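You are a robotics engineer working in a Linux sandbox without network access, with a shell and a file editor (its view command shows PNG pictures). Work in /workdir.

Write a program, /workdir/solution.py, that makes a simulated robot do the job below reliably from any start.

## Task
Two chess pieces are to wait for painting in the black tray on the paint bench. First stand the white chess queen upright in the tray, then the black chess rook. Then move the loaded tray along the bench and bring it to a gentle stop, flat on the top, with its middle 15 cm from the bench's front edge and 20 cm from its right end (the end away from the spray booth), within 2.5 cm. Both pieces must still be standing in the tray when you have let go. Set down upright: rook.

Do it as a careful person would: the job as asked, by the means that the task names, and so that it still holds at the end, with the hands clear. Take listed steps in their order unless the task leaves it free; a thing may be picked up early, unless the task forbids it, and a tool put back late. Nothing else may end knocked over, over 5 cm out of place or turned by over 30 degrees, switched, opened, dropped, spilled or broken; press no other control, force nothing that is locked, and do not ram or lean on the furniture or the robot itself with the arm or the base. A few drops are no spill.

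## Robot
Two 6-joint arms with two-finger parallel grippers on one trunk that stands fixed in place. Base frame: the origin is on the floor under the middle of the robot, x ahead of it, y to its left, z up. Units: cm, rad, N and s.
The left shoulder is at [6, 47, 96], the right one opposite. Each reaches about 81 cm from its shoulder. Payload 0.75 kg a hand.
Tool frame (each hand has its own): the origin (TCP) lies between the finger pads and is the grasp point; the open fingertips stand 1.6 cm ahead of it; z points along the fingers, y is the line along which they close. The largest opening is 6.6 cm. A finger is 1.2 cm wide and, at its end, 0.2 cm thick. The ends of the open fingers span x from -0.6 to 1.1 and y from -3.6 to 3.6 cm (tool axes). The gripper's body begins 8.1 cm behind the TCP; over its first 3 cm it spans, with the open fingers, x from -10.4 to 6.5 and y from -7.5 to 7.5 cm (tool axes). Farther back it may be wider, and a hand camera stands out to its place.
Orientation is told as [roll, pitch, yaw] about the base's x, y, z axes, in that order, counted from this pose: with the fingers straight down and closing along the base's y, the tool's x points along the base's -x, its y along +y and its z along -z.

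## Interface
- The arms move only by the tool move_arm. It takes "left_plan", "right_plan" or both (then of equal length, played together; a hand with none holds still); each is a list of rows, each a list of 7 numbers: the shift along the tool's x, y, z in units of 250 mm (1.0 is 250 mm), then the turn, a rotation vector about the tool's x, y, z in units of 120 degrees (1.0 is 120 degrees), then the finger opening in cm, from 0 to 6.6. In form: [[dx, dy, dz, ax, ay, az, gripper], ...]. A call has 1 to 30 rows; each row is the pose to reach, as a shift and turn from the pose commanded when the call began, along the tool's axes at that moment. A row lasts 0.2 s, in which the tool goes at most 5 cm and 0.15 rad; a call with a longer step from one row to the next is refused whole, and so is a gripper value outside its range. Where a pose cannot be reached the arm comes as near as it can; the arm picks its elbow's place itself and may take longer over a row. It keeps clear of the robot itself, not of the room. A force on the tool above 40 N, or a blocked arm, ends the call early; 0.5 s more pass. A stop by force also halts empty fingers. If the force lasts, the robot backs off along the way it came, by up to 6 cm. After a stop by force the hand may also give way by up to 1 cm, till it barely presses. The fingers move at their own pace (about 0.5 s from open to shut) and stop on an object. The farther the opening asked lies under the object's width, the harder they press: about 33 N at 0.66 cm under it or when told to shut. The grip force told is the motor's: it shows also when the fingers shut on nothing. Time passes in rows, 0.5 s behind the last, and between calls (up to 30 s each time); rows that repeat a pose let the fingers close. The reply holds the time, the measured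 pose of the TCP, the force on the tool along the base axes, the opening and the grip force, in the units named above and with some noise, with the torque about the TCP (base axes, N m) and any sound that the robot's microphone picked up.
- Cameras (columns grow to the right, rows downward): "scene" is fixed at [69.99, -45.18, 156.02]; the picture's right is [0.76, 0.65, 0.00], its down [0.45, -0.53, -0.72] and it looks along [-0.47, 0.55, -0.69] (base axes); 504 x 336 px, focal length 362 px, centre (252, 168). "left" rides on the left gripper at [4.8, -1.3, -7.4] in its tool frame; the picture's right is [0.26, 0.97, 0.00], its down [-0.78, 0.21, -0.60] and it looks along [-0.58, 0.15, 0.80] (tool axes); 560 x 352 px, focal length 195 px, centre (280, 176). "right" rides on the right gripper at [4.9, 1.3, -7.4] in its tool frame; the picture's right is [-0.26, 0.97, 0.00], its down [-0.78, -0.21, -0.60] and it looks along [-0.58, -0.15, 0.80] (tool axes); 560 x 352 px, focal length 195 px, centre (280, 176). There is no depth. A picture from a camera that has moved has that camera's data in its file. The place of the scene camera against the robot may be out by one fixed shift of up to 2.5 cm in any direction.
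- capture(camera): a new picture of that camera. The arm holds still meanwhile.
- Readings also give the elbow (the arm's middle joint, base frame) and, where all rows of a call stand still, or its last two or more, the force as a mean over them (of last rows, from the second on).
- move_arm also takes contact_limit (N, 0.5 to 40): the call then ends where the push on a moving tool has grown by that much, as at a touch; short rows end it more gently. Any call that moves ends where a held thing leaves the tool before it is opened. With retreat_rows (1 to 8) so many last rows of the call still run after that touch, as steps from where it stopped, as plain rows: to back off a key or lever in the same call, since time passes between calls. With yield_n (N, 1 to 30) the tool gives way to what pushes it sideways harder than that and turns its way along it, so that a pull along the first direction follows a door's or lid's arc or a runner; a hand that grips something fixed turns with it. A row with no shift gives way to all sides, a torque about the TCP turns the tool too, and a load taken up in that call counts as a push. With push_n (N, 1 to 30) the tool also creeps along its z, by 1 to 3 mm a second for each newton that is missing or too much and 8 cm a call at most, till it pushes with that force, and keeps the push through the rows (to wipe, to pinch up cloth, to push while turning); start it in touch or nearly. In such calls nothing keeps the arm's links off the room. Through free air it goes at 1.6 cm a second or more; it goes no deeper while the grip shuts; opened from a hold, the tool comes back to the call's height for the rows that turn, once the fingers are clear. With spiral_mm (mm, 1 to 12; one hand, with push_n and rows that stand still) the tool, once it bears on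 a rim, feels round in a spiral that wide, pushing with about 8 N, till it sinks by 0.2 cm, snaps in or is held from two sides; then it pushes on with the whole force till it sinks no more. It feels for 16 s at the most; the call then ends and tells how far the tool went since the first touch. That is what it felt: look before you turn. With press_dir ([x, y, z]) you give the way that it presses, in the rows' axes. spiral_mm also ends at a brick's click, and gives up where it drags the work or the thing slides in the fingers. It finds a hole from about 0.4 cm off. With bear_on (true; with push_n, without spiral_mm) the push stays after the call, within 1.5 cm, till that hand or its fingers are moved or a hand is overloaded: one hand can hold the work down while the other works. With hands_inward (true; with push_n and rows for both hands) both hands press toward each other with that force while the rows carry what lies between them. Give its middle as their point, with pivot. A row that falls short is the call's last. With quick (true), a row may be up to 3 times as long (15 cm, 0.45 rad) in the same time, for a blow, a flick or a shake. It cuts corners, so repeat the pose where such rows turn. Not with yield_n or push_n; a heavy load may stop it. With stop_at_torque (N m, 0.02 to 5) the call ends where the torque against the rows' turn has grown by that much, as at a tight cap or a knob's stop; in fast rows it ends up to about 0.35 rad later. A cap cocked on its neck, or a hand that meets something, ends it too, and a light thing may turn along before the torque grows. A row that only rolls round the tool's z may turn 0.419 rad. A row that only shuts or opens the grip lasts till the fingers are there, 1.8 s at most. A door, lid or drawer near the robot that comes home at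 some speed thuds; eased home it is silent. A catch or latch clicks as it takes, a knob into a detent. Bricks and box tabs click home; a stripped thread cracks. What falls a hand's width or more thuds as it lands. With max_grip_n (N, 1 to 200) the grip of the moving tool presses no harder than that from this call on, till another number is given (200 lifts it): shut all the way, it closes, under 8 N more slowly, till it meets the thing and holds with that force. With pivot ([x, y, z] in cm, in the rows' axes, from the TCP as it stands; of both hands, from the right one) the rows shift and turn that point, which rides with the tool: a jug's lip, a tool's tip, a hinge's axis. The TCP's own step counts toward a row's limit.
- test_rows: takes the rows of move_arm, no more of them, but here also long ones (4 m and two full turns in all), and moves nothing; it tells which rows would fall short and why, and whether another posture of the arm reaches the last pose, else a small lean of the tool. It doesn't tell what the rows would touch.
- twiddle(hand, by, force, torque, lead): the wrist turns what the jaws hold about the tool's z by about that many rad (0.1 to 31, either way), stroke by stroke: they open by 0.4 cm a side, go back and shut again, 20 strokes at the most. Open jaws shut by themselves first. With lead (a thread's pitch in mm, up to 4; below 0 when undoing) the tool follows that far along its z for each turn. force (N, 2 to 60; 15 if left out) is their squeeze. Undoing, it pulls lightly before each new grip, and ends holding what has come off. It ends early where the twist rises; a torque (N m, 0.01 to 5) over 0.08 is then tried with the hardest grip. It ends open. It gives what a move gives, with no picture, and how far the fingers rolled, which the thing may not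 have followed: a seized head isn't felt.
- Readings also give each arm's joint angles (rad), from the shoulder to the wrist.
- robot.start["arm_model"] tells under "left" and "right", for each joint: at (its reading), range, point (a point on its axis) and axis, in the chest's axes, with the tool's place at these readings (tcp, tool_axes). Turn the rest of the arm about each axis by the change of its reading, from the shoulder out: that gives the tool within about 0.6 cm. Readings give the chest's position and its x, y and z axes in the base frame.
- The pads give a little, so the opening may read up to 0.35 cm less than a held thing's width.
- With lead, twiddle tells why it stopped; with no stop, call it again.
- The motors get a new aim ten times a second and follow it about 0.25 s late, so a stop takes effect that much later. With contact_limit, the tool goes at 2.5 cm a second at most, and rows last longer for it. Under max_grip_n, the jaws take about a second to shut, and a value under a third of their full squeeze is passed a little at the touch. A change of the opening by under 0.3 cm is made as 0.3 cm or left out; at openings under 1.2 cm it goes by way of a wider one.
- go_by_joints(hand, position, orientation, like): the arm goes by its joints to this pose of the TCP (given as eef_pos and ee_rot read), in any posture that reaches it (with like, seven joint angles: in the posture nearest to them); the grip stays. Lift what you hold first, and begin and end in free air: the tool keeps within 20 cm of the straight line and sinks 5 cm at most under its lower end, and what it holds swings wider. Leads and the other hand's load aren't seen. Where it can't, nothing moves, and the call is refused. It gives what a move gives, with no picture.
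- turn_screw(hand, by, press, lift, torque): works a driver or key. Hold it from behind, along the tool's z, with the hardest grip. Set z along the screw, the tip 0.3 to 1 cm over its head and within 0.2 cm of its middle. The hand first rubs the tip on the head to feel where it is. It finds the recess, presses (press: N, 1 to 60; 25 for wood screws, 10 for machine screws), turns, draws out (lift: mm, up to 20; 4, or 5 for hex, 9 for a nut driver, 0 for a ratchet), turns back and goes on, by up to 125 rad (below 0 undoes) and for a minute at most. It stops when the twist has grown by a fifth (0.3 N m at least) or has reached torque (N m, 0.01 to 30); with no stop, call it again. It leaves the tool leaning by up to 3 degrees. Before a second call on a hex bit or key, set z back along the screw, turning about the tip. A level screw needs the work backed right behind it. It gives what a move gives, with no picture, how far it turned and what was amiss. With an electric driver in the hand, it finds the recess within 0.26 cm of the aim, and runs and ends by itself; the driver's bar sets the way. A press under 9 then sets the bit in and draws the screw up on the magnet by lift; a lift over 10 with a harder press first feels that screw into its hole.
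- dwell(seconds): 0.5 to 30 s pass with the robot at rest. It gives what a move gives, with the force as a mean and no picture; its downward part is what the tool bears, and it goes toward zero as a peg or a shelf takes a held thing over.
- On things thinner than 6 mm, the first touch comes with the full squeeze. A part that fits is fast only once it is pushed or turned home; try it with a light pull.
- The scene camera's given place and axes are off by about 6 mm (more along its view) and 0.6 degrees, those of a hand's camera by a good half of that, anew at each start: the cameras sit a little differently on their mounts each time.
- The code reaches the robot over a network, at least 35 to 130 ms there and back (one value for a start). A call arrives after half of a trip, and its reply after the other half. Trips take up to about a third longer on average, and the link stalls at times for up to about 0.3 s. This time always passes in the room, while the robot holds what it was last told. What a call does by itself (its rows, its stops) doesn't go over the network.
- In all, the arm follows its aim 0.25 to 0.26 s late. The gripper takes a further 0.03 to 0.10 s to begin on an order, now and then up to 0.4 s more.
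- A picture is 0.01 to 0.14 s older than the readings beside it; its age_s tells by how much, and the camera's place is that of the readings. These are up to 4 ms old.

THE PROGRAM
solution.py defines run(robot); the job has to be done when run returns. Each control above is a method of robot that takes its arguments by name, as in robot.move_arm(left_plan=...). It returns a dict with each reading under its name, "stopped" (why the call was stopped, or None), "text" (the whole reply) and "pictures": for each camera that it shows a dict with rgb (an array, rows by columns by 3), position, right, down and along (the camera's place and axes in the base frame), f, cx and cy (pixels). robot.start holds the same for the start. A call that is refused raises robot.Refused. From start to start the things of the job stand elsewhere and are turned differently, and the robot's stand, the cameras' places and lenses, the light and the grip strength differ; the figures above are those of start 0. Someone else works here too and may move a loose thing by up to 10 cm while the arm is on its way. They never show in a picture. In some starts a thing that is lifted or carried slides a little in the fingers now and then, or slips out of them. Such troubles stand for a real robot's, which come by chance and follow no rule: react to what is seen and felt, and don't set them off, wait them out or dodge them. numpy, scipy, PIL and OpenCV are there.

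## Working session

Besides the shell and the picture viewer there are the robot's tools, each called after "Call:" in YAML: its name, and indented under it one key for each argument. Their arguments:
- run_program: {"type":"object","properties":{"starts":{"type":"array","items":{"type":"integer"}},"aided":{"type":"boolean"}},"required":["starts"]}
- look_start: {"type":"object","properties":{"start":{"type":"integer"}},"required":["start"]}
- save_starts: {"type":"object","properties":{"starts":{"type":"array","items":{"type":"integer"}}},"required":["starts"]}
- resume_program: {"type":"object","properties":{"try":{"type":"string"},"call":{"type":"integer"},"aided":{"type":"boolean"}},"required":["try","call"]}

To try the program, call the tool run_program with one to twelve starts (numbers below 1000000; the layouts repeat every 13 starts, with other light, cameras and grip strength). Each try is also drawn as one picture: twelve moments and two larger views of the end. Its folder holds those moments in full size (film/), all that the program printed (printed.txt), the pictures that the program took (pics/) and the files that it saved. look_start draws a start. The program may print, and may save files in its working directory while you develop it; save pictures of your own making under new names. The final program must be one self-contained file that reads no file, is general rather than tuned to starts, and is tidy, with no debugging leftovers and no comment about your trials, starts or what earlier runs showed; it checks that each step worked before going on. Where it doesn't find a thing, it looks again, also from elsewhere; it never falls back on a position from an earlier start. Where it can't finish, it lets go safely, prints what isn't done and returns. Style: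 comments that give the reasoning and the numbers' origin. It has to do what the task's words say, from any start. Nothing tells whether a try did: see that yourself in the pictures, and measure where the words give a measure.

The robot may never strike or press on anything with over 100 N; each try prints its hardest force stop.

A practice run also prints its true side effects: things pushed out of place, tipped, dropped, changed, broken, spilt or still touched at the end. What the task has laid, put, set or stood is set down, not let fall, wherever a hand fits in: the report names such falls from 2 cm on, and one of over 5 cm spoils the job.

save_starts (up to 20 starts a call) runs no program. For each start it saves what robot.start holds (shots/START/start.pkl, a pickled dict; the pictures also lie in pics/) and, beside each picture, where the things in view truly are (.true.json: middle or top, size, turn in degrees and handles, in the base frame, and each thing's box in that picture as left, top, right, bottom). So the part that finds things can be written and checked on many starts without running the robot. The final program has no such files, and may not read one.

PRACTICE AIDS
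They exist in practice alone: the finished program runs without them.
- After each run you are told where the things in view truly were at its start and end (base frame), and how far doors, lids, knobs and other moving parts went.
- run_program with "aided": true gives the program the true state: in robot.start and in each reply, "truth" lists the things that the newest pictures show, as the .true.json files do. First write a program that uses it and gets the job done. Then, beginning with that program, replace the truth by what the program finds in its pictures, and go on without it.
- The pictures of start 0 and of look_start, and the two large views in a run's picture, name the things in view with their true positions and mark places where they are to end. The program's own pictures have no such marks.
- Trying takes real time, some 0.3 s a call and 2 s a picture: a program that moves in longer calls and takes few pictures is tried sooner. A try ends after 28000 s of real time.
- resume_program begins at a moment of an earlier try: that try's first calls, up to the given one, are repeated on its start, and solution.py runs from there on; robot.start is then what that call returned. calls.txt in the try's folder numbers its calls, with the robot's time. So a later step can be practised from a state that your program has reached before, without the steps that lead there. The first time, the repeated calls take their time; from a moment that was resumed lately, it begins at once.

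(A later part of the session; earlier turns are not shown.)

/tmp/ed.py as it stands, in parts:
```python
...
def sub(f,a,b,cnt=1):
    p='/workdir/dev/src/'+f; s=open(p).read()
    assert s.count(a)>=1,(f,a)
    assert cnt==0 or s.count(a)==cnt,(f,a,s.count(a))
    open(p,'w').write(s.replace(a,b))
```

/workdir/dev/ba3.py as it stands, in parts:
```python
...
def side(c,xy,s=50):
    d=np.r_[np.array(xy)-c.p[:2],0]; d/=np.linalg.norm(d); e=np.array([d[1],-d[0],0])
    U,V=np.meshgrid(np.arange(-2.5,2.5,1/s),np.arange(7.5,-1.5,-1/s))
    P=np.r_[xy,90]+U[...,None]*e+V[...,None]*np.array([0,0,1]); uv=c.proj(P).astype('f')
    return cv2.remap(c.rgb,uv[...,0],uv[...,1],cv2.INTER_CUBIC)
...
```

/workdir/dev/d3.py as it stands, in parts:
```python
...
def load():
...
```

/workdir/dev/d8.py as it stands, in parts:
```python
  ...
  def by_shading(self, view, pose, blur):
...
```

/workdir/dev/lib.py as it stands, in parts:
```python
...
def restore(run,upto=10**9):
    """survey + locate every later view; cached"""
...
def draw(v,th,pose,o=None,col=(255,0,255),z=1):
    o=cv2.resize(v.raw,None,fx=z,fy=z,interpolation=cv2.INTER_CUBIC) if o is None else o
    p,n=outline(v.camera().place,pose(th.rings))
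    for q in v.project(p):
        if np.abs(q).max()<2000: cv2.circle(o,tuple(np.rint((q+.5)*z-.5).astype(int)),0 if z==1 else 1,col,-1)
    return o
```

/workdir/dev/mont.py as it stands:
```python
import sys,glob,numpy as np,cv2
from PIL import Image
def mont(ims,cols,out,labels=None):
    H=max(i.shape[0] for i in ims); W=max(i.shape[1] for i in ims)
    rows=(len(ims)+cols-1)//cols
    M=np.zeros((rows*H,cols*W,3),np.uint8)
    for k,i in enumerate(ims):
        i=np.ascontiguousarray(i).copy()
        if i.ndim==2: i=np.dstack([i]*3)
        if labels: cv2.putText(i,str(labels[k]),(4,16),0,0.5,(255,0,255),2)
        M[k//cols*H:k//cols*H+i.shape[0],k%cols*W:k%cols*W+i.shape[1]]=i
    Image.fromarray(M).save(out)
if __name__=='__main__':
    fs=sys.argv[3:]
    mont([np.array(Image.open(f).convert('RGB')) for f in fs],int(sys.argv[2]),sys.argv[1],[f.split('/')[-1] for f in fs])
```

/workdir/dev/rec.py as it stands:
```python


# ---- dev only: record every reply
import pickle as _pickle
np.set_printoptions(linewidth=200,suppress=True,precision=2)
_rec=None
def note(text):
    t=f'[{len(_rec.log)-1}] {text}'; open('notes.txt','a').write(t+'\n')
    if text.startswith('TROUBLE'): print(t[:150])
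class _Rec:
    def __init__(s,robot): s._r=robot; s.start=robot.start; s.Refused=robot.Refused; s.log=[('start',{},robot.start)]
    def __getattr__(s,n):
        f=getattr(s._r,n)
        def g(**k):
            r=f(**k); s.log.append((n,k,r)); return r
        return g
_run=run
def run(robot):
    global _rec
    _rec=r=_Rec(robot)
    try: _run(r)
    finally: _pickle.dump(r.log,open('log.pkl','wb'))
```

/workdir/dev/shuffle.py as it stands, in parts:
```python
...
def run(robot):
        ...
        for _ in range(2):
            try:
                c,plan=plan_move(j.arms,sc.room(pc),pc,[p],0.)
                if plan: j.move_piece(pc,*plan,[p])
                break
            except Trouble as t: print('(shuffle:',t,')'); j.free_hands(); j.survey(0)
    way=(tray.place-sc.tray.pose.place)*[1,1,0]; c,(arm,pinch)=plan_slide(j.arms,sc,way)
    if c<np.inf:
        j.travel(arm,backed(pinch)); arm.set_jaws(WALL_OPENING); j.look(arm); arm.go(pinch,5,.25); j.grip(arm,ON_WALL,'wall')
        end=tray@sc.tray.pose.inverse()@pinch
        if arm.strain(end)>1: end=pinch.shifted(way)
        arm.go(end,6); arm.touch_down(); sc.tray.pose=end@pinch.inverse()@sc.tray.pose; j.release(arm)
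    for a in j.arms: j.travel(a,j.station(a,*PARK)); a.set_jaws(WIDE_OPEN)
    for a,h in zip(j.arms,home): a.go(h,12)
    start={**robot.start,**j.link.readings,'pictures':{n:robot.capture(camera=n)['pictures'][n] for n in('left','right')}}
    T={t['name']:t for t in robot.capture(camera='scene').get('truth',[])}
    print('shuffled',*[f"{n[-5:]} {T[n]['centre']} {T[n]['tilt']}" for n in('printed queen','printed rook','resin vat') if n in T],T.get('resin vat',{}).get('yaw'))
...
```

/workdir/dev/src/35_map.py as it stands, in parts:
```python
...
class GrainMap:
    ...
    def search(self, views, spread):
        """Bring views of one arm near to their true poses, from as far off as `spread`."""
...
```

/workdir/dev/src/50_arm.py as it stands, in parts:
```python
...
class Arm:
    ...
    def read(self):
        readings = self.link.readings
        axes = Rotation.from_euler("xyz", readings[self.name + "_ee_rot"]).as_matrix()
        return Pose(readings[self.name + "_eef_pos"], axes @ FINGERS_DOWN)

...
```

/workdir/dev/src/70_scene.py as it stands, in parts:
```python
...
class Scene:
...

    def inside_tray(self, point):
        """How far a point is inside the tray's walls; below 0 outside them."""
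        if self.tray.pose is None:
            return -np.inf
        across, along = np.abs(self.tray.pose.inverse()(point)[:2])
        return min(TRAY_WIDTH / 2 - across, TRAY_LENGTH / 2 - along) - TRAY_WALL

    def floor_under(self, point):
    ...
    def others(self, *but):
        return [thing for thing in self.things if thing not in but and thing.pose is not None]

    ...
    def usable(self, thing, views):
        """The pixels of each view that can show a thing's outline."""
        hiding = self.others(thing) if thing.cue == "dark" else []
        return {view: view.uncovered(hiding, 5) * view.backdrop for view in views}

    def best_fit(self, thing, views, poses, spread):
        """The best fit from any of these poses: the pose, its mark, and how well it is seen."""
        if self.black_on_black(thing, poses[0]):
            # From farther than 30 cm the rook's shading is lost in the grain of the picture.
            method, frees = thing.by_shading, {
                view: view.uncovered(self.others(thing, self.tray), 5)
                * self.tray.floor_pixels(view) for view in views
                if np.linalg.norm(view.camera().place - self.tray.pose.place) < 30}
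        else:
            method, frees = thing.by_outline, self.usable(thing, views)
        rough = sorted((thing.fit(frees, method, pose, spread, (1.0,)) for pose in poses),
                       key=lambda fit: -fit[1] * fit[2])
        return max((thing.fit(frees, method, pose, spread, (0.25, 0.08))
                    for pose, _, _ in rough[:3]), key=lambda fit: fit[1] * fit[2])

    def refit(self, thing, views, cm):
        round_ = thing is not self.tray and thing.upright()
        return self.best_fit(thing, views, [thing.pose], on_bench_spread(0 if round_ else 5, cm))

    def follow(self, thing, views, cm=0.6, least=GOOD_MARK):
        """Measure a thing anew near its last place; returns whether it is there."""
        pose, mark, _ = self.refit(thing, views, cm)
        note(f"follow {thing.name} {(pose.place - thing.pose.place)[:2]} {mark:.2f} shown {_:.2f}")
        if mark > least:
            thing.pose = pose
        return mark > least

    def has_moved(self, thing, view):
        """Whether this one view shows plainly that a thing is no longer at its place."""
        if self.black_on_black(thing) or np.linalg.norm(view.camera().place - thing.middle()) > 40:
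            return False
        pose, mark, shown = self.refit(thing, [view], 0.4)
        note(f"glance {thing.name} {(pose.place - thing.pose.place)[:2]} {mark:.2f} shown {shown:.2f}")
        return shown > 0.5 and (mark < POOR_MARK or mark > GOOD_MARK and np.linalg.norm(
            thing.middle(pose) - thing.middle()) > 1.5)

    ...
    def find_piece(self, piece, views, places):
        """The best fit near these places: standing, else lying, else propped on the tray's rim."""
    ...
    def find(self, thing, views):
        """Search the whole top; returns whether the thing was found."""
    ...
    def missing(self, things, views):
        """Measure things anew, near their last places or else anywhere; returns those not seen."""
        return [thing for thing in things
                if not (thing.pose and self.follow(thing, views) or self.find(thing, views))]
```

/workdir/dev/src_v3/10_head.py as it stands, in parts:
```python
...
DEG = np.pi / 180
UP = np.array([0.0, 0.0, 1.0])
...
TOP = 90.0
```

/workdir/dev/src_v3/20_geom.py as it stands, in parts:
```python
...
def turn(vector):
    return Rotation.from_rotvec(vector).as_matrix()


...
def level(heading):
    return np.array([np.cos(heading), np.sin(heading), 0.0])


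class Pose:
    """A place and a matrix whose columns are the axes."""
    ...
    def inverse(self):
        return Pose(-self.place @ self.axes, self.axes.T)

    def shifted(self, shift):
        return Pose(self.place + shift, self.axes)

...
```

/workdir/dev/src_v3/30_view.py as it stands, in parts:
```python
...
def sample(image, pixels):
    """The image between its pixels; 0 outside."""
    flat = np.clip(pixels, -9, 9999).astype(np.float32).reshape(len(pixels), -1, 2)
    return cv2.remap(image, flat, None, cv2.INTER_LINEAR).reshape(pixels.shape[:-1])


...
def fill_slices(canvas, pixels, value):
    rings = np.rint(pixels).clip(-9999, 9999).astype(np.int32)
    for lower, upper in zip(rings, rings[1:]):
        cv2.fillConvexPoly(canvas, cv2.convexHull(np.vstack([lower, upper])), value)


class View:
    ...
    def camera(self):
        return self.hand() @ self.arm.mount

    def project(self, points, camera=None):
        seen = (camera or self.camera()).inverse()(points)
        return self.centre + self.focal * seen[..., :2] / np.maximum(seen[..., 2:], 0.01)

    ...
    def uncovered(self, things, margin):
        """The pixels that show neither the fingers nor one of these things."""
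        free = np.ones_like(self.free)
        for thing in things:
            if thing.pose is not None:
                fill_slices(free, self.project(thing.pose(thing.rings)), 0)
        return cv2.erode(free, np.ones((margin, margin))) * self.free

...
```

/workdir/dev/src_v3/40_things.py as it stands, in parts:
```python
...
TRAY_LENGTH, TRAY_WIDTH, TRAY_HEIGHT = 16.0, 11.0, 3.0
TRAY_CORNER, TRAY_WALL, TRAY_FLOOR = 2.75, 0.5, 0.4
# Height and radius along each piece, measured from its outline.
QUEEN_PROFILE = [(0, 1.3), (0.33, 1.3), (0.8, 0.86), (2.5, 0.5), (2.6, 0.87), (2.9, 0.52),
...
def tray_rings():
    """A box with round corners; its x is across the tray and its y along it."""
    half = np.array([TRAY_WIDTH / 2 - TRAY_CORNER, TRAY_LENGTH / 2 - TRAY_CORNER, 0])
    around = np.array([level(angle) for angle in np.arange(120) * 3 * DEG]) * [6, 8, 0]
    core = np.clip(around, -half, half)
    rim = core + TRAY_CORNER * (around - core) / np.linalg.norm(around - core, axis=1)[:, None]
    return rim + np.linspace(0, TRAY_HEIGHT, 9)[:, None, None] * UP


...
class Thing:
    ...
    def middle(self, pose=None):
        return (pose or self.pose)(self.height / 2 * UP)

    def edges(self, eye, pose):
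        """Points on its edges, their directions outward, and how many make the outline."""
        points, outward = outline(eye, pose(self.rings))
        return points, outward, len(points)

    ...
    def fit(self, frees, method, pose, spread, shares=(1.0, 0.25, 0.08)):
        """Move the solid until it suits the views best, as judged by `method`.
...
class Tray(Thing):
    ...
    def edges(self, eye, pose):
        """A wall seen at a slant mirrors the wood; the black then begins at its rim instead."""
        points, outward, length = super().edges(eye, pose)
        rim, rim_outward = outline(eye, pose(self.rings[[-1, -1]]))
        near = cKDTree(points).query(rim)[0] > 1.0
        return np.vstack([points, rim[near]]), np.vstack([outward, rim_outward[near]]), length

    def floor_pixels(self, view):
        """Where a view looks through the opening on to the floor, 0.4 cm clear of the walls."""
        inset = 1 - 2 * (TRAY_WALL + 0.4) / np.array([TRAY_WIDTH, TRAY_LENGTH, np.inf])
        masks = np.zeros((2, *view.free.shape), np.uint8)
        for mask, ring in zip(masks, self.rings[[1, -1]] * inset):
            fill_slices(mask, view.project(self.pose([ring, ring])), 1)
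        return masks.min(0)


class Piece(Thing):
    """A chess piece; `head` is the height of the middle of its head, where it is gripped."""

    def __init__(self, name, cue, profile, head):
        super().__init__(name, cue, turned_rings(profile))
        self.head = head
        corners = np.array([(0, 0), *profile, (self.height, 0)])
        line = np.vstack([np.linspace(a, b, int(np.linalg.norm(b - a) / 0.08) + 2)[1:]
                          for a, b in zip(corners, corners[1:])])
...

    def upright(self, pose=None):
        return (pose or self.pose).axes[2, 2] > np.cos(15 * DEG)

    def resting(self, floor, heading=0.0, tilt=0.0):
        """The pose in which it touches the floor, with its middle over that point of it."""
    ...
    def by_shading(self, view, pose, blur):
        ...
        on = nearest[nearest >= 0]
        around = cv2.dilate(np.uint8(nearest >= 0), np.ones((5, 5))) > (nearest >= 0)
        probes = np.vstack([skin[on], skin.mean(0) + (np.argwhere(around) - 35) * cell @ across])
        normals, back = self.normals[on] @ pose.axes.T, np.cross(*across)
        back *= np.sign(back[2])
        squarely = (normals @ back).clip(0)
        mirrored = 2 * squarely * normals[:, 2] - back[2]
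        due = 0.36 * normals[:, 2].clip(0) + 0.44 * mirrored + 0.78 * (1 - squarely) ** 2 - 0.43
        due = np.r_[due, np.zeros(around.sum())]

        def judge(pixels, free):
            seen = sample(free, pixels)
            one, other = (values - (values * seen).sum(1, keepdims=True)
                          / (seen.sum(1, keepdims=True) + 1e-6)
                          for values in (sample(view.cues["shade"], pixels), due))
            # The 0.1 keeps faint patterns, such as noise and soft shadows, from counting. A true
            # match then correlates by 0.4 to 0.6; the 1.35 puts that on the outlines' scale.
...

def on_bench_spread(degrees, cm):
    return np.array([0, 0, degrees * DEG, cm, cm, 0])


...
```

```bash
cd /workdir/dev; cat > /tmp/e3.py <<'E'
exec(open('/tmp/ed.py').read())
s=open('/workdir/dev/src/40_things.py').read()
a=s.index('    def floor_pixels(self, view):'); b=s.index('class Piece(Thing):')
s=s[:a]+'''    def within(self, view, ring, gap):
        """The pixels within the floor's edge (ring 1) or the rim (-1), this far from the walls."""
        inset = 1 - 2 * (TRAY_WALL + gap) / np.array([TRAY_WIDTH, TRAY_LENGTH, np.inf])
        canvas = np.zeros_like(view.free)
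        fill_slices(canvas, view.project(self.pose(self.rings[[ring, ring]] * inset)), 1)
        return canvas

    def zones(self, view):
        """What is seen through the opening: 1 for floor, -1 for wall, 0 within 4 mm of edges."""
        return self.within(view, -1, 0.4) * (
            self.within(view, 1, 0.4) + self.within(view, 1, -0.3) - 1)


'''+s[b:]
a=s.index("        due = np.r_[due, np.zeros(around.sum())]"); b=s.index("def on_bench_spread")
s=s[:a]+'''
        def judge(pixels, zones):
            zone, shade, sums = sample(zones, pixels), sample(view.cues["shade"], pixels), 0
            # The walls are darker than the floor by 1. The two are taken apart, each about its
            # own mean, or the step between them would pass for the piece.
            for seen, behind in ((zone.clip(0), 0.0), ((-zone).clip(0), -1.0)):
                one, other = (values - (values * seen).sum(1, keepdims=True)
                              / (seen.sum(1, keepdims=True) + 1e-6)
                              for values in (shade, np.r_[due, np.full(around.sum(), behind)]))
                # The 0.1 keeps faint patterns, such as noise and soft shadows, from counting.
                terms = np.broadcast_arrays(one * other, one ** 2 + 0.1 ** 2, other ** 2, 1)
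                sums = sums + (terms * seen).mean(2)
            product, power, due_power, shown = sums
            # A true match correlates by 0.4 to 0.7; the 1.35 puts that on the outlines' scale.
            return 1.35 * product / np.sqrt(power * due_power + 1e-9) * shown, shown

        return probes, judge


'''+s[b:]
open('/workdir/dev/src/40_things.py','w').write(s)
sub('70_scene.py','self.tray.floor_pixels(view)','self.tray.zones(view)')
E
python /tmp/e3.py; cat > d9.py <<'E'
from d3 import *
k=int(sys.argv[1]); out=[]
for n,(d,sc,vs,true) in enumerate(load()):
    if n%2!=k or not sc.queen.pose or sc.inside_tray(sc.queen.middle())<0 or max(np.linalg.norm(v.camera().place-sc.tray.pose.place) for v in vs)>30: continue
    if n%4>1 and not d['run'].endswith(('t47','115','9017','t34')): continue
    N=[]; lib.note=N.append
    places = sc.tray.pose([[x, y, 0] for x in (-1.8, 1.8) for y in (-4, 0, 4)])
    pose,mark,shown=sc.find_piece(sc.rook,vs,places)
    err=np.linalg.norm(sc.rook.middle(pose)-true[0]) if true else -1
    print(d['run'][4:],d['i'],'POS' if true else 'NEG',f'up {pose.axes[2,2]:.1f} mark {mark:.2f} shown {shown:.2f} err {err:.1f}','|'.join(t[t.index(']')+1:].replace(' shown','') for t in N),flush=True)
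E
(OMP_NUM_THREADS=1 timeout 560 python d9.py 0 >/tmp/a.txt & OMP_NUM_THREADS=1 timeout 560 python d9.py 1 >/tmp/b.txt; wait); cat /tmp/a.txt /tmp/b.txt > /tmp/c.txt; grep -c POS /tmp/c.txt; grep POS /tmp/c.txt | sort -k7 -n | head -12; echo; grep POS /tmp/c.txt | grep -v "up 1.0.*err 0.[0-3]";  grep -c NEG /tmp/c.txt; grep NEG /tmp/c.txt | sort -k7 -n | tail -12
```

```text
64
start106 93 POS up 1.0 mark 0.41 shown 2.34 err 0.9  0.41 2.34| 0.37 2.73| 0.32 2.82
start36 73 POS up 1.0 mark 0.60 shown 2.76 err 0.1  0.60 2.76| 0.34 3.00| 0.44 2.82
start111 97 POS up 1.0 mark 0.61 shown 2.92 err 0.1  0.61 2.92| 0.33 2.95| 0.43 2.97
start112 96 POS up 1.0 mark 0.64 shown 2.96 err 0.0  0.64 2.96| 0.35 2.86| 0.47 2.97
start41 75 POS up 1.0 mark 0.65 shown 2.85 err 0.1  0.65 2.85
start110 70 POS up 1.0 mark 0.68 shown 2.82 err 0.2  0.68 2.82
start2003 97 POS up 1.0 mark 0.68 shown 2.83 err 0.1  0.68 2.83
start7013 72 POS up 1.0 mark 0.68 shown 2.85 err 0.0  0.68 2.85
start6011 71 POS up 1.0 mark 0.69 shown 2.83 err 0.1  0.69 2.83
start11021 71 POS up 1.0 mark 0.70 shown 2.89 err 0.1  0.70 2.89
start49 73 POS up 1.0 mark 0.70 shown 2.80 err 0.1  0.70 2.80
start101 115 POS up 1.0 mark 0.72 shown 2.61 err 0.1  0.72 2.61

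start106 93 POS up 1.0 mark 0.41 shown 2.34 err 0.9  0.41 2.34| 0.37 2.73| 0.32 2.82
33
start44 46 NEG up -0.1 mark 0.64 shown 1.21 err -1.0  0.21 1.71| 0.64 1.21| 0.23 2.66
start47 47 NEG up 0.6 mark 0.65 shown 1.45 err -1.0  0.34 1.37| 0.11 1.77| 0.65 1.45
start48 49 NEG up -0.1 mark 0.66 shown 1.22 err -1.0  0.27 1.78| 0.66 1.22
start9017 47 NEG up -0.1 mark 0.67 shown 1.20 err -1.0  0.38 1.40| 0.67 1.20
start47 46 NEG up -0.1 mark 0.68 shown 1.02 err -1.0  0.35 1.07| 0.68 1.02
start108 70 NEG up -0.1 mark 0.69 shown 1.13 err -1.0  0.39 1.35| 0.69 1.13
start29 51 NEG up -0.1 mark 0.70 shown 1.16 err -1.0  0.24 1.83| 0.70 1.16
start4007 47 NEG up 0.6 mark 0.70 shown 1.33 err -1.0  0.25 1.72| 0.60 1.28| 0.70 1.33
start10019 47 NEG up -0.1 mark 0.71 shown 1.27 err -1.0  0.24 1.82| 0.71 1.27
start117 47 NEG up -0.1 mark 0.71 shown 1.18 err -1.0  0.36 1.37| 0.71 1.18
start100 49 NEG up -0.1 mark 0.72 shown 1.16 err -1.0  0.27 1.73| 0.72 1.16
start5009 71 NEG up -0.1 mark 0.81 shown 1.07 err -1.0  0.26 1.74| 0.81 1.07
```

```bash
cd /workdir/dev; cat > d10.py <<'E'
from d3 import *
ims=[];lab=[]
for n,(d,sc,vs,true) in enumerate(load()):
    if (d['run'][9:],d['i']) not in (('5009',71),('100',49),('4007',47)): continue
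    places = sc.tray.pose([[x, y, 0] for x in (-1.8, 1.8) for y in (-4, 0, 4)])
    pose,mark,shown=sc.find_piece(sc.rook,vs,places)
    print(d['run'],sc.tray.pose.inverse()(pose([[0,0,0],[0,0,4.6]])),mark,shown)
    for v in vs:
        o=cv2.resize(np.clip(v.raw.astype(float)*2.2,0,255).astype('u1'),None,fx=2,fy=2,interpolation=cv2.INTER_CUBIC)
        draw(v,sc.rook,pose,o,z=2)
        fr=v.uncovered(sc.others(sc.rook,sc.tray),5)*sc.tray.zones(v)
        for val,col in((1,(0,255,0)),(-1,(0,128,255))):
            cv2.drawContours(o,[c*2 for c in cv2.findContours((fr==val).astype('u1'),cv2.RETR_LIST,cv2.CHAIN_APPROX_NONE)[0]],-1,col,1)
        p,j=sc.rook.by_shading(v,pose,.1); m,s=j(v.project(p)[None],fr)
        c=(v.project(sc.tray.middle())*2).astype(int); ims.append(np.pad(o,((400,400),(400,400),(0,0)))[c[1]+400-190:c[1]+400+190,c[0]+400-240:c[0]+400+240]); lab.append(f'{m[0]/max(s[0],1e-3):.2f} {s[0]:.2f}')
mont(ims,3,'m1.png',lab)
E
python d10.py
```

```text
016_start4007 [[ 5.32 -3.17  0.97]
 [ 3.63 -6.52  3.63]] 0.7000741385729693 1.3261844903612672
016_start5009 [[ 5.32 -7.34  1.72]
 [ 6.04 -2.81  1.32]] 0.8096401416956417 1.0697248959979337
020_start100 [[ 5.63 -7.03  1.72]
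 [ 4.7  -2.54  1.32]] 0.7184498140270706 1.1611113164191211
```

View /workdir/dev/m1.png

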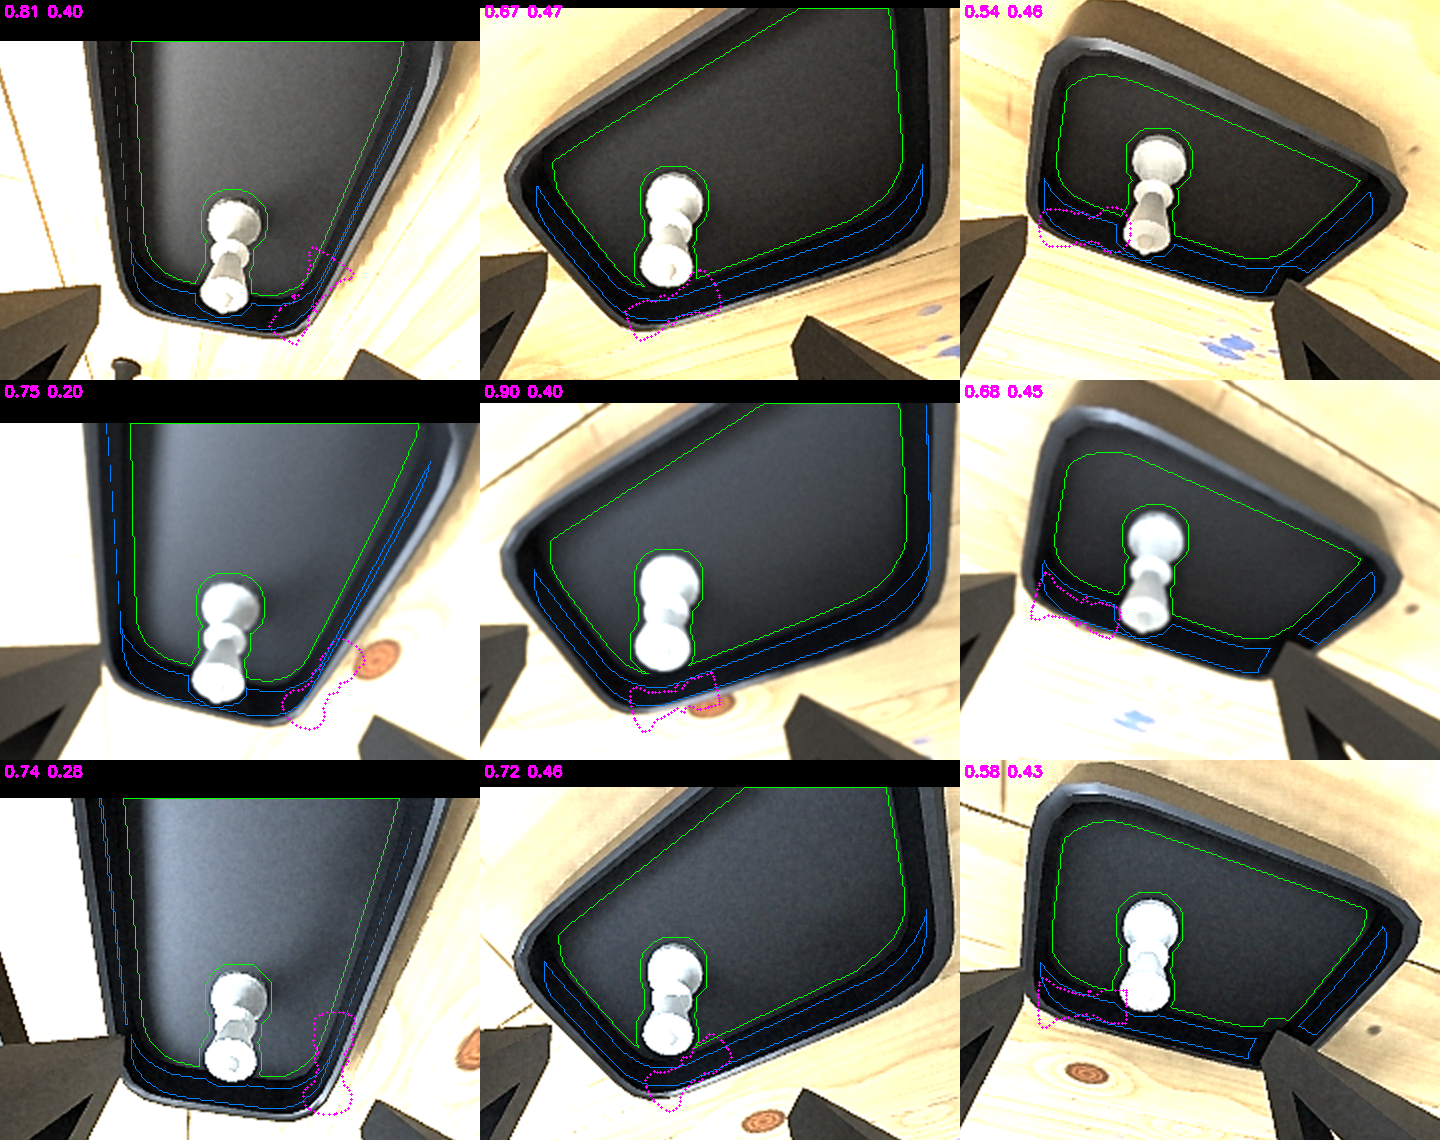

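```bash
cd /workdir/dev; cat > /tmp/e4.py <<'E'
exec(open('/tmp/ed.py').read())
sub('70_scene.py','''    def inside_tray(self, point):
        """How far a point is inside the tray's walls; below 0 outside them."""
        if self.tray.pose is None:
            return -np.inf
        across, along = np.abs(self.tray.pose.inverse()(point)[:2])
        return min(TRAY_WIDTH / 2 - across, TRAY_LENGTH / 2 - along) - TRAY_WALL
''','''    def inside_tray(self, points):
        """How far points are inside the tray's walls; below 0 outside them."""
        if self.tray.pose is None:
            return np.full(np.shape(points)[:-1], -np.inf)
        beyond = (np.abs(self.tray.pose.inverse()(points)) - TRAY_CORE)[..., :2]
        return (TRAY_CORNER - TRAY_WALL - np.linalg.norm(beyond.clip(0), axis=-1)
                - beyond.max(-1).clip(None, 0))

    def through_wall(self, piece, pose):
        """Whether a piece would reach right through the tray's wall, as only a false fit can."""
        points = pose(piece.rings)
        depths = self.inside_tray(points[points[..., 2] < TOP + TRAY_HEIGHT - 0.3])
        return (depths > 0).any() and (depths < -TRAY_WALL).any()
''')
sub('40_things.py','''# Height and radius along''','''TRAY_CORE = np.array([TRAY_WIDTH / 2 - TRAY_CORNER, TRAY_LENGTH / 2 - TRAY_CORNER, 0])
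# Height and radius along''')
sub('40_things.py','''    half = np.array([TRAY_WIDTH / 2 - TRAY_CORNER, TRAY_LENGTH / 2 - TRAY_CORNER, 0])
''','')
sub('40_things.py','np.clip(around, -half, half)','np.clip(around, -TRAY_CORE, TRAY_CORE)')
sub('70_scene.py','''        rough = sorted((thing.fit(frees, method, pose, spread, (1.0,)) for pose in poses),
                       key=lambda fit: -fit[1] * fit[2])
        return max((thing.fit(frees, method, pose, spread, (0.25, 0.08))
                    for pose, _, _ in rough[:3]), key=lambda fit: fit[1] * fit[2])
''','''
        def ranked(starts, shares):
            fits = (thing.fit(frees, method, start, spread, shares) for start in starts)
            fits = [(pose, mark * (thing is self.tray or not self.through_wall(thing, pose)), shown)
                    for pose, mark, shown in fits]
            return sorted(fits, key=lambda fit: -fit[1] * fit[2])

        return ranked([pose for pose, _, _ in ranked(poses, (1.0,))[:3]], (0.25, 0.08))[0]
''')
E
python /tmp/e4.py; (OMP_NUM_THREADS=1 timeout 560 python d9.py 0 >/tmp/a.txt & OMP_NUM_THREADS=1 timeout 560 python d9.py 1 >/tmp/b.txt; wait); cat /tmp/a.txt /tmp/b.txt > /tmp/c.txt; grep -c POS /tmp/c.txt; grep POS /tmp/c.txt | sort -k7 -n | head -4; echo; grep POS /tmp/c.txt | grep -v "up 1.0.*err 0.[0-3]";  grep -c NEG /tmp/c.txt; grep NEG /tmp/c.txt | sort -k7 -n | tail -8
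```

```text
64
start106 93 POS up 1.0 mark 0.41 shown 2.34 err 0.9  0.41 2.34| 0.37 2.73| 0.32 2.82
start36 73 POS up 1.0 mark 0.60 shown 2.76 err 0.1  0.60 2.76| 0.34 3.00| 0.44 2.82
start111 97 POS up 1.0 mark 0.61 shown 2.92 err 0.1  0.61 2.92| 0.33 2.95| 0.43 2.97
start112 96 POS up 1.0 mark 0.64 shown 2.96 err 0.0  0.64 2.96| 0.35 2.86| 0.47 2.97

start106 93 POS up 1.0 mark 0.41 shown 2.34 err 0.9  0.41 2.34| 0.37 2.73| 0.32 2.82
33
start34 72 NEG up -0.9 mark 0.40 shown 1.50 err -1.0  0.36 1.27| 0.15 1.06| 0.40 1.50
start49 48 NEG up 0.6 mark 0.40 shown 2.41 err -1.0  0.30 1.76| 0.27 2.61| 0.40 2.41
start104 46 NEG up 0.7 mark 0.42 shown 2.41 err -1.0  0.32 1.86| 0.33 2.50| 0.42 2.41
start116 46 NEG up 0.7 mark 0.43 shown 2.50 err -1.0  0.37 1.84| 0.36 2.64| 0.43 2.50
start115 71 NEG up -0.6 mark 0.44 shown 2.04 err -1.0  0.26 1.95| 0.14 1.50| 0.44 2.04
start114 47 NEG up 0.6 mark 0.47 shown 2.50 err -1.0  0.31 1.84| 0.34 2.56| 0.47 2.50
start40 46 NEG up 0.6 mark 0.47 shown 2.25 err -1.0  0.29 1.87| 0.33 2.49| 0.47 2.25
start5009 71 NEG up -0.8 mark 0.50 shown 1.72 err -1.0  0.26 1.74| 0.28 1.88| 0.50 1.72
```

```bash
cd /workdir/dev; cat > d11.py <<'E'
from lib import *
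import lib; lib.note=lambda t:None
import re,os
rng=np.random.default_rng(0); k=int(sys.argv[1]); out=[]
runs=[os.path.basename(d) for p in ('020','021') for d in sorted(glob.glob(f'/workdir/runs/{p}*')) if os.path.exists(d+'/notes.txt')]
for run in runs[k::2]:
    notes=open(f'/workdir/runs/{run}/notes.txt').read()
    up=max(sorted({int(m.group(1)) for m in re.finditer(r'\[(\d+)\] follow tray',notes)})[:5])
    L,sc,V,S=restore(run,up)
    t0=np.fromstring(re.search(r'find tray \[(.*?)\]',notes)[1],sep=' ')
    T={}
    for v in S: T.update(v.truth)
    off=(t0-T['resin vat']['centre'])*[1,1,0]
    G=sorted({int(m.group(1)) for m in re.finditer(r'\[(\d+)\] glance tray',notes)})
    for i,v in V.items():
        T.update(v.truth)
        if i not in G: continue
        t=T['resin vat']; true=Pose(np.r_[t['centre'][:2],TOP]+off,turn((t['yaw']-90)*DEG*UP))
        for pc,n in((sc.queen,'printed queen'),(sc.rook,'printed rook')): pc.pose=Pose(np.array(T[n]['centre'])+off-pc.height/2*UP)
        kind='put' if v.width<2.3 else 'pinch' if v.width<3 else 'pick'
        fr=v.uncovered(sc.others(sc.tray),5); R=[]
        for j in range(13):
            sc.tray.pose=true.shifted(level(rng.uniform(0,7))*rng.uniform(3,10)*(j>0))
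            whole=sc.tray.within(v,-1,0.8); m=whole*fr
            R.append((m.sum(),(m*v.wood).sum()/max(m.sum(),1),(m*(v.cues['dark']<0.5)).sum()/max(m.sum(),1),sc.has_moved(sc.tray,v) if kind!='pick' else 0))
        out.append((run,i,kind,np.linalg.norm(v.camera().place-true.place),np.array(R)))
pickle.dump(out,open(f'/tmp/d11_{k}.pkl','wb'))
E
(OMP_NUM_THREADS=1 python d11.py 0 & OMP_NUM_THREADS=1 python d11.py 1; wait); cat > d12.py <<'E'
import pickle,numpy as np
np.set_printoptions(linewidth=200,suppress=True,precision=3)
o=pickle.load(open('/tmp/d11_0.pkl','rb'))+pickle.load(open('/tmp/d11_1.pkl','rb'))
for kind in('put','pinch','pick'):
    r=[x for x in o if x[2]==kind and x[4][0,0]>1500]; A=np.array([x[4] for x in r]); print(kind,len(r),'px',np.percentile(A[:,0,0],[0,50]),'true wood',np.sort(A[:,0,1])[-4:],'true notdark',np.sort(A[:,0,2])[-4:],'old false',A[:,0,3].sum())
    M=A[:,1:].reshape(-1,4); print('   old detect',M[:,3].mean(),'wood>',[(t,round(((M[:,1]>t)&(M[:,0]>1500)).mean(),2),round((((M[:,1]>t)&(M[:,0]>1500))|(M[:,3]>0)).mean(),2)) for t in(.02,.05,.1)])
    print('   worst',[(x[0][9:],x[1],int(x[4][0,0]),round(x[4][0,1],3)) for x in sorted(r,key=lambda x:-x[4][0,1])[:4]])
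E
python d12.py
```

```text
put 48 px [ 1505. 19855.] true wood [0. 0. 0. 0.] true notdark [0.007 0.007 0.008 0.01 ] old false 0.0
   old detect 0.2638889 wood> [(0.02, np.float64(0.85), np.float64(0.86)), (0.05, np.float64(0.84), np.float64(0.84)), (0.1, np.float64(0.79), np.float64(0.79))]
   worst [('100', 36, 21380, np.float32(0.0)), ('100', 86, 16955, np.float32(0.0)), ('102', 33, 30130, np.float32(0.0)), ('102', 79, 19198, np.float32(0.0))]
pinch 24 px [ 5492.  10837.5] true wood [0. 0. 0. 0.] true notdark [0.009 0.014 0.021 0.026] old false 0.0
   old detect 0.25694445 wood> [(0.02, np.float64(0.86), np.float64(0.89)), (0.05, np.float64(0.82), np.float64(0.85)), (0.1, np.float64(0.76), np.float64(0.8))]
   worst [('100', 102, 10177, np.float32(0.0)), ('102', 95, 12035, np.float32(0.0)), ('102', 115, 10762, np.float32(0.0)), ('104', 75, 14783, np.float32(0.0))]
pick 28 px [1667.  4066.5] true wood [0. 0. 0. 0.] true notdark [0.001 0.002 0.004 0.005] old false 0.0
   old detect 0.0 wood> [(0.02, np.float64(0.61), np.float64(0.61)), (0.05, np.float64(0.59), np.float64(0.59)), (0.1, np.float64(0.56), np.float64(0.56))]
   worst [('102', 27, 2299, np.float64(0.0)), ('102', 73, 1842, np.float64(0.0)), ('104', 27, 2856, np.float64(0.0)), ('108', 50, 17280, np.float64(0.0))]
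```

```bash
cd /workdir/dev; python - <<'E'
s=open('d11.py').read()
a=s.index("            whole=sc.tray.within"); b=s.index("        out.append((run")
s=s[:a]+'''            def sil(gap):
                c=np.zeros_like(v.free); fill_slices(c,v.project(sc.tray.pose(sc.tray.rings[[0,-1]]*(1-2*gap/np.array([11,16,np.inf])))),1); return c
            m=sc.tray.within(v,-1,0.8)*fr; m2=sil(1.0)*fr; band=(sil(-4)-sil(-1.2))*fr*v.backdrop
            R.append((m.sum(),(m*v.wood).sum()/max(m.sum(),1500),(m2*v.wood).sum()/max(m2.sum(),1500),(band*(v.cues['dark']>.85)).sum()/max(band.sum(),1500)))
'''+s[b:]
open('d11.py','w').write(s)
E
(OMP_NUM_THREADS=1 python d11.py 0 & OMP_NUM_THREADS=1 python d11.py 1; wait); cat > d12.py <<'E'
import pickle,numpy as np
np.set_printoptions(linewidth=200,suppress=True,precision=3,legacy='1.25')
o=pickle.load(open('/tmp/d11_0.pkl','rb'))+pickle.load(open('/tmp/d11_1.pkl','rb'))
for kind in('put','pinch','pick'):
    r=[x for x in o if x[2]==kind]; A=np.array([x[4] for x in r]); print(kind,len(r),'true open',np.sort(A[:,0,1])[-3:],'sil',np.sort(A[:,0,2])[-5:],'band',np.sort(A[:,0,3])[-5:])
    M=A[A[:,0,0]>1500,1:].reshape(-1,4)
    for t in(.03,.06,.1): print('  ',t,(M[:,1:]>t).mean(0),((M[:,1]>t)|(M[:,3]>t)).mean())
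    print('   worst',[(x[0][9:],x[1],int(x[4][0,0]),round(x[4][0,3],3)) for x in sorted(r,key=lambda x:-x[4][0,3])[:4]])
E
python d12.py
```

```text
put 59 true open [0. 0. 0.] sil [0. 0. 0. 0. 0.] band [0.001 0.002 0.003 0.004 0.007]
   0.03 [0.859 0.88  0.986] 1.0
   0.06 [0.844 0.856 0.979] 1.0
   0.1 [0.797 0.811 0.969] 0.9947916666666666
   worst [('117', 34, 17930, 0.007), ('122', 57, 17161, 0.004), ('118', 85, 17964, 0.003), ('106', 61, 17109, 0.002)]
pinch 24 true open [0. 0. 0.] sil [0.    0.    0.    0.003 0.005] band [0.001 0.005 0.008 0.01  0.011]
   0.03 [0.917 0.931 0.986] 1.0
   0.06 [0.878 0.885 0.969] 0.9861111111111112
   0.1 [0.823 0.792 0.927] 0.9583333333333334
   worst [('108', 147, 5492, 0.011), ('122', 73, 15404, 0.01), ('100', 102, 10177, 0.008), ('118', 101, 10913, 0.005)]
pick 109 true open [0. 0. 0.] sil [0.    0.    0.    0.002 0.003] band [0.007 0.01  0.012 0.023 0.029]
   0.03 [0.714 0.795 0.851] 0.9940476190476191
   0.06 [0.69  0.753 0.81 ] 0.9732142857142857
   0.1 [0.655 0.708 0.732] 0.9404761904761905
   worst [('108', 125, 12607, 0.029), ('108', 52, 12971, 0.023), ('115', 51, 5354, 0.012), ('117', 80, 0, 0.01)]
```

```bash
cd /workdir/dev; cat > /tmp/e5.py <<'E'
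exec(open('/tmp/ed.py').read())
s=open('/workdir/dev/src/40_things.py').read()
a=s.index('    def within(self, view, ring, gap):'); b=s.index('class Piece(Thing):')
s=s[:a]+'''    def covers(self, view, rings, inset):
        """The pixels that the solid between two rings would cover, if so many cm slimmer a side."""
        scale = 1 - 2 * inset / np.array([TRAY_WIDTH, TRAY_LENGTH, np.inf])
        canvas = np.zeros_like(view.free)
        fill_slices(canvas, view.project(self.pose(self.rings[rings] * scale)), 1)
        return canvas

    def zones(self, view):
        """What is seen through the opening: 1 for floor, -1 for wall, 0 within 4 mm of edges."""
        floor, not_wall = (self.covers(view, [1, 1], TRAY_WALL + gap) for gap in (0.4, -0.3))
        return self.covers(view, [-1, -1], TRAY_WALL + 0.4) * (floor + not_wall - 1)

    def is_astray(self, view, free):
        """Whether wood shows where it should be, or black in a band round that place.

        A hand close by sees too little of its outline to tell. A shift by 3 cm changes a tenth
        or more of one of the two areas; a mask that is some mm off, under a thirtieth.
        """
        core, near, far = (self.covers(view, [0, -1], inset) * free for inset in (1, -1.2, -4))
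        return any((wrong * area).sum() > 0.06 * max(area.sum(), 1500)    # pixels
                   for wrong, area in ((view.wood, core), (view.cues["dark"] > 0.85, far - near)))


'''+s[b:]
open('/workdir/dev/src/40_things.py','w').write(s)
sub('70_scene.py','''            return False
        pose, mark, shown = self.refit(thing, [view], 0.4)
''','''            return False
        if thing is self.tray:
            return thing.is_astray(view, self.usable(thing, [view])[view])
        pose, mark, shown = self.refit(thing, [view], 0.4)
''')
sub('70_scene.py','''        """Measure things anew, near their last places or else anywhere; returns those not seen."""
        return [thing for thing in things
                if not (thing.pose and self.follow(thing, views) or self.find(thing, views))]
''','''        """Measure things anew, near their last places or else anywhere; returns those not seen.

        A fallen piece is always sought afresh, as it may have rolled or been mistaken.
        """
        return [thing for thing in things if not (
            thing.pose and thing.upright() and self.follow(thing, views) or self.find(thing, views))]
''')
sub('40_things.py','''    def upright(self, pose=None):
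        return (pose or self.pose).axes[2, 2] > np.cos(15 * DEG)

''','')
sub('40_things.py','''        return (pose or self.pose)(self.height / 2 * UP)

''','''        return (pose or self.pose)(self.height / 2 * UP)

    def upright(self, pose=None):
        return (pose or self.pose).axes[2, 2] > np.cos(15 * DEG)

''')
E
python /tmp/e5.py; python mk.py dev; sed -i 's/j.look(arm); arm.go(pinch,5,.25)/\n        try: j.check(arm)\n        except Trouble as t:\n            print("(shuffle:",t,")"); j.survey(0); way=(tray.place-sc.tray.pose.place)*[1,1,0]; c,(arm,pinch)=plan_slide(j.arms,sc,way); j.travel(arm,backed(pinch)); arm.set_jaws(WALL_OPENING); j.look(arm)\n        arm.go(pinch,5,.25)/' shuffle.py; python mk.py dev shuffle; python -m py_compile ../solution.py
```

```text
long 1160 101 thing.pose and thing.upright() and self.follow(thing, views) or self.f
1665 lines
long 1160 101 thing.pose and thing.upright() and self.follow(thing, views) or self.f
1711 lines
```

```bash
cd /workdir/dev; ls; wc -l src/*; cat mk.py
```

```text
a2.py
a3.py
a4.py
a5.py
a6.py
a7.py
a8.py
b1.py
b2.py
b3.py
b4.py
b5.py
b6.py
ba0.py
ba1.py
ba2.py
ba3.py
ba4.py
base.py
c1.py
c10.py
c11.py
c12.py
c13.py
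c14.py
c15.py
c16.py
c17.py
c18.py
c19.py
c2.py
c20.py
c3.py
c4.py
c5.py
c6.py
c7.py
c8.py
c9.py
d1.py
d10.py
d11.py
d12.py
d2.py
d3.py
d4.py
d5.py
d6.py
d7.py
d8.py
d9.py
e1.py
e2.py
e3.py
ev.py
ev2.py
fault.py
lib.py
m1.png
m2.png
mc.py
mk.py
mont.py
ortho.py
rec.py
reg.py
sh.py
sheet.py
sheet_a.png
sheet_b.png
shuffle.py
src
src_v1
src_v2
src_v3
t_reach.py
t_slide.py
tl.py
tr.py
   24 src/10_head.py
   87 src/20_geom.py
  125 src/30_view.py
  274 src/35_map.py
  230 src/40_things.py
  190 src/50_arm.py
   45 src/60_room.py
  192 src/70_scene.py
  134 src/75_plan.py
  342 src/80_job.py
 1643 total
"""mk.py final|dev [fault]: build ../solution.py"""
import glob,re,sys,ast,collections
parts=[open(f).read().strip('\n') for f in sorted(glob.glob('/workdir/dev/src/*.py'))]
text='\n\n\n'.join(parts)+'\n'
text=re.sub(r'\n{4,}','\n\n\n',text)
final=re.sub(r'(?m)^ *note\(.*\n','',text)
tree=ast.parse(final)
for n,l in enumerate(final.split('\n'),1):
    if len(l)>100 or l!=l.rstrip(): print('long',n,len(l),l.strip()[:70])
used=collections.Counter([n.id for n in ast.walk(tree) if isinstance(n,ast.Name) and isinstance(n.ctx,ast.Load)]+[n.attr for n in ast.walk(tree) if isinstance(n,ast.Attribute) and isinstance(n.ctx,ast.Load)])
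for n in ast.walk(tree):
    name=n.name if isinstance(n,(ast.FunctionDef,ast.ClassDef)) else n.id if isinstance(n,ast.Name) and isinstance(n.ctx,ast.Store) else n.attr if isinstance(n,ast.Attribute) and isinstance(n.ctx,ast.Store) else None
    if name and not used[name] and not name.startswith('_') and name!='run': print('unused',name,n.lineno)
for f in ast.walk(tree):
    if isinstance(f,ast.FunctionDef):
        loads={n.id for n in ast.walk(f) if isinstance(n,ast.Name) and isinstance(n.ctx,ast.Load)}
        for n in ast.walk(f):
            nm=n.id if isinstance(n,ast.Name) and isinstance(n.ctx,ast.Store) else n.arg if isinstance(n,ast.arg) else None
            if nm and nm not in loads and nm not in('_','self'): print('unused local',f.name,nm,n.lineno)
if sys.argv[1]=='final': out=final
else: out=text+open('/workdir/dev/rec.py').read()+''.join(open(f'/workdir/dev/{n}.py').read() for n in sys.argv[2:])
open('/workdir/solution.py','w').write(out); print(len(out.split('\n')),'lines')
```

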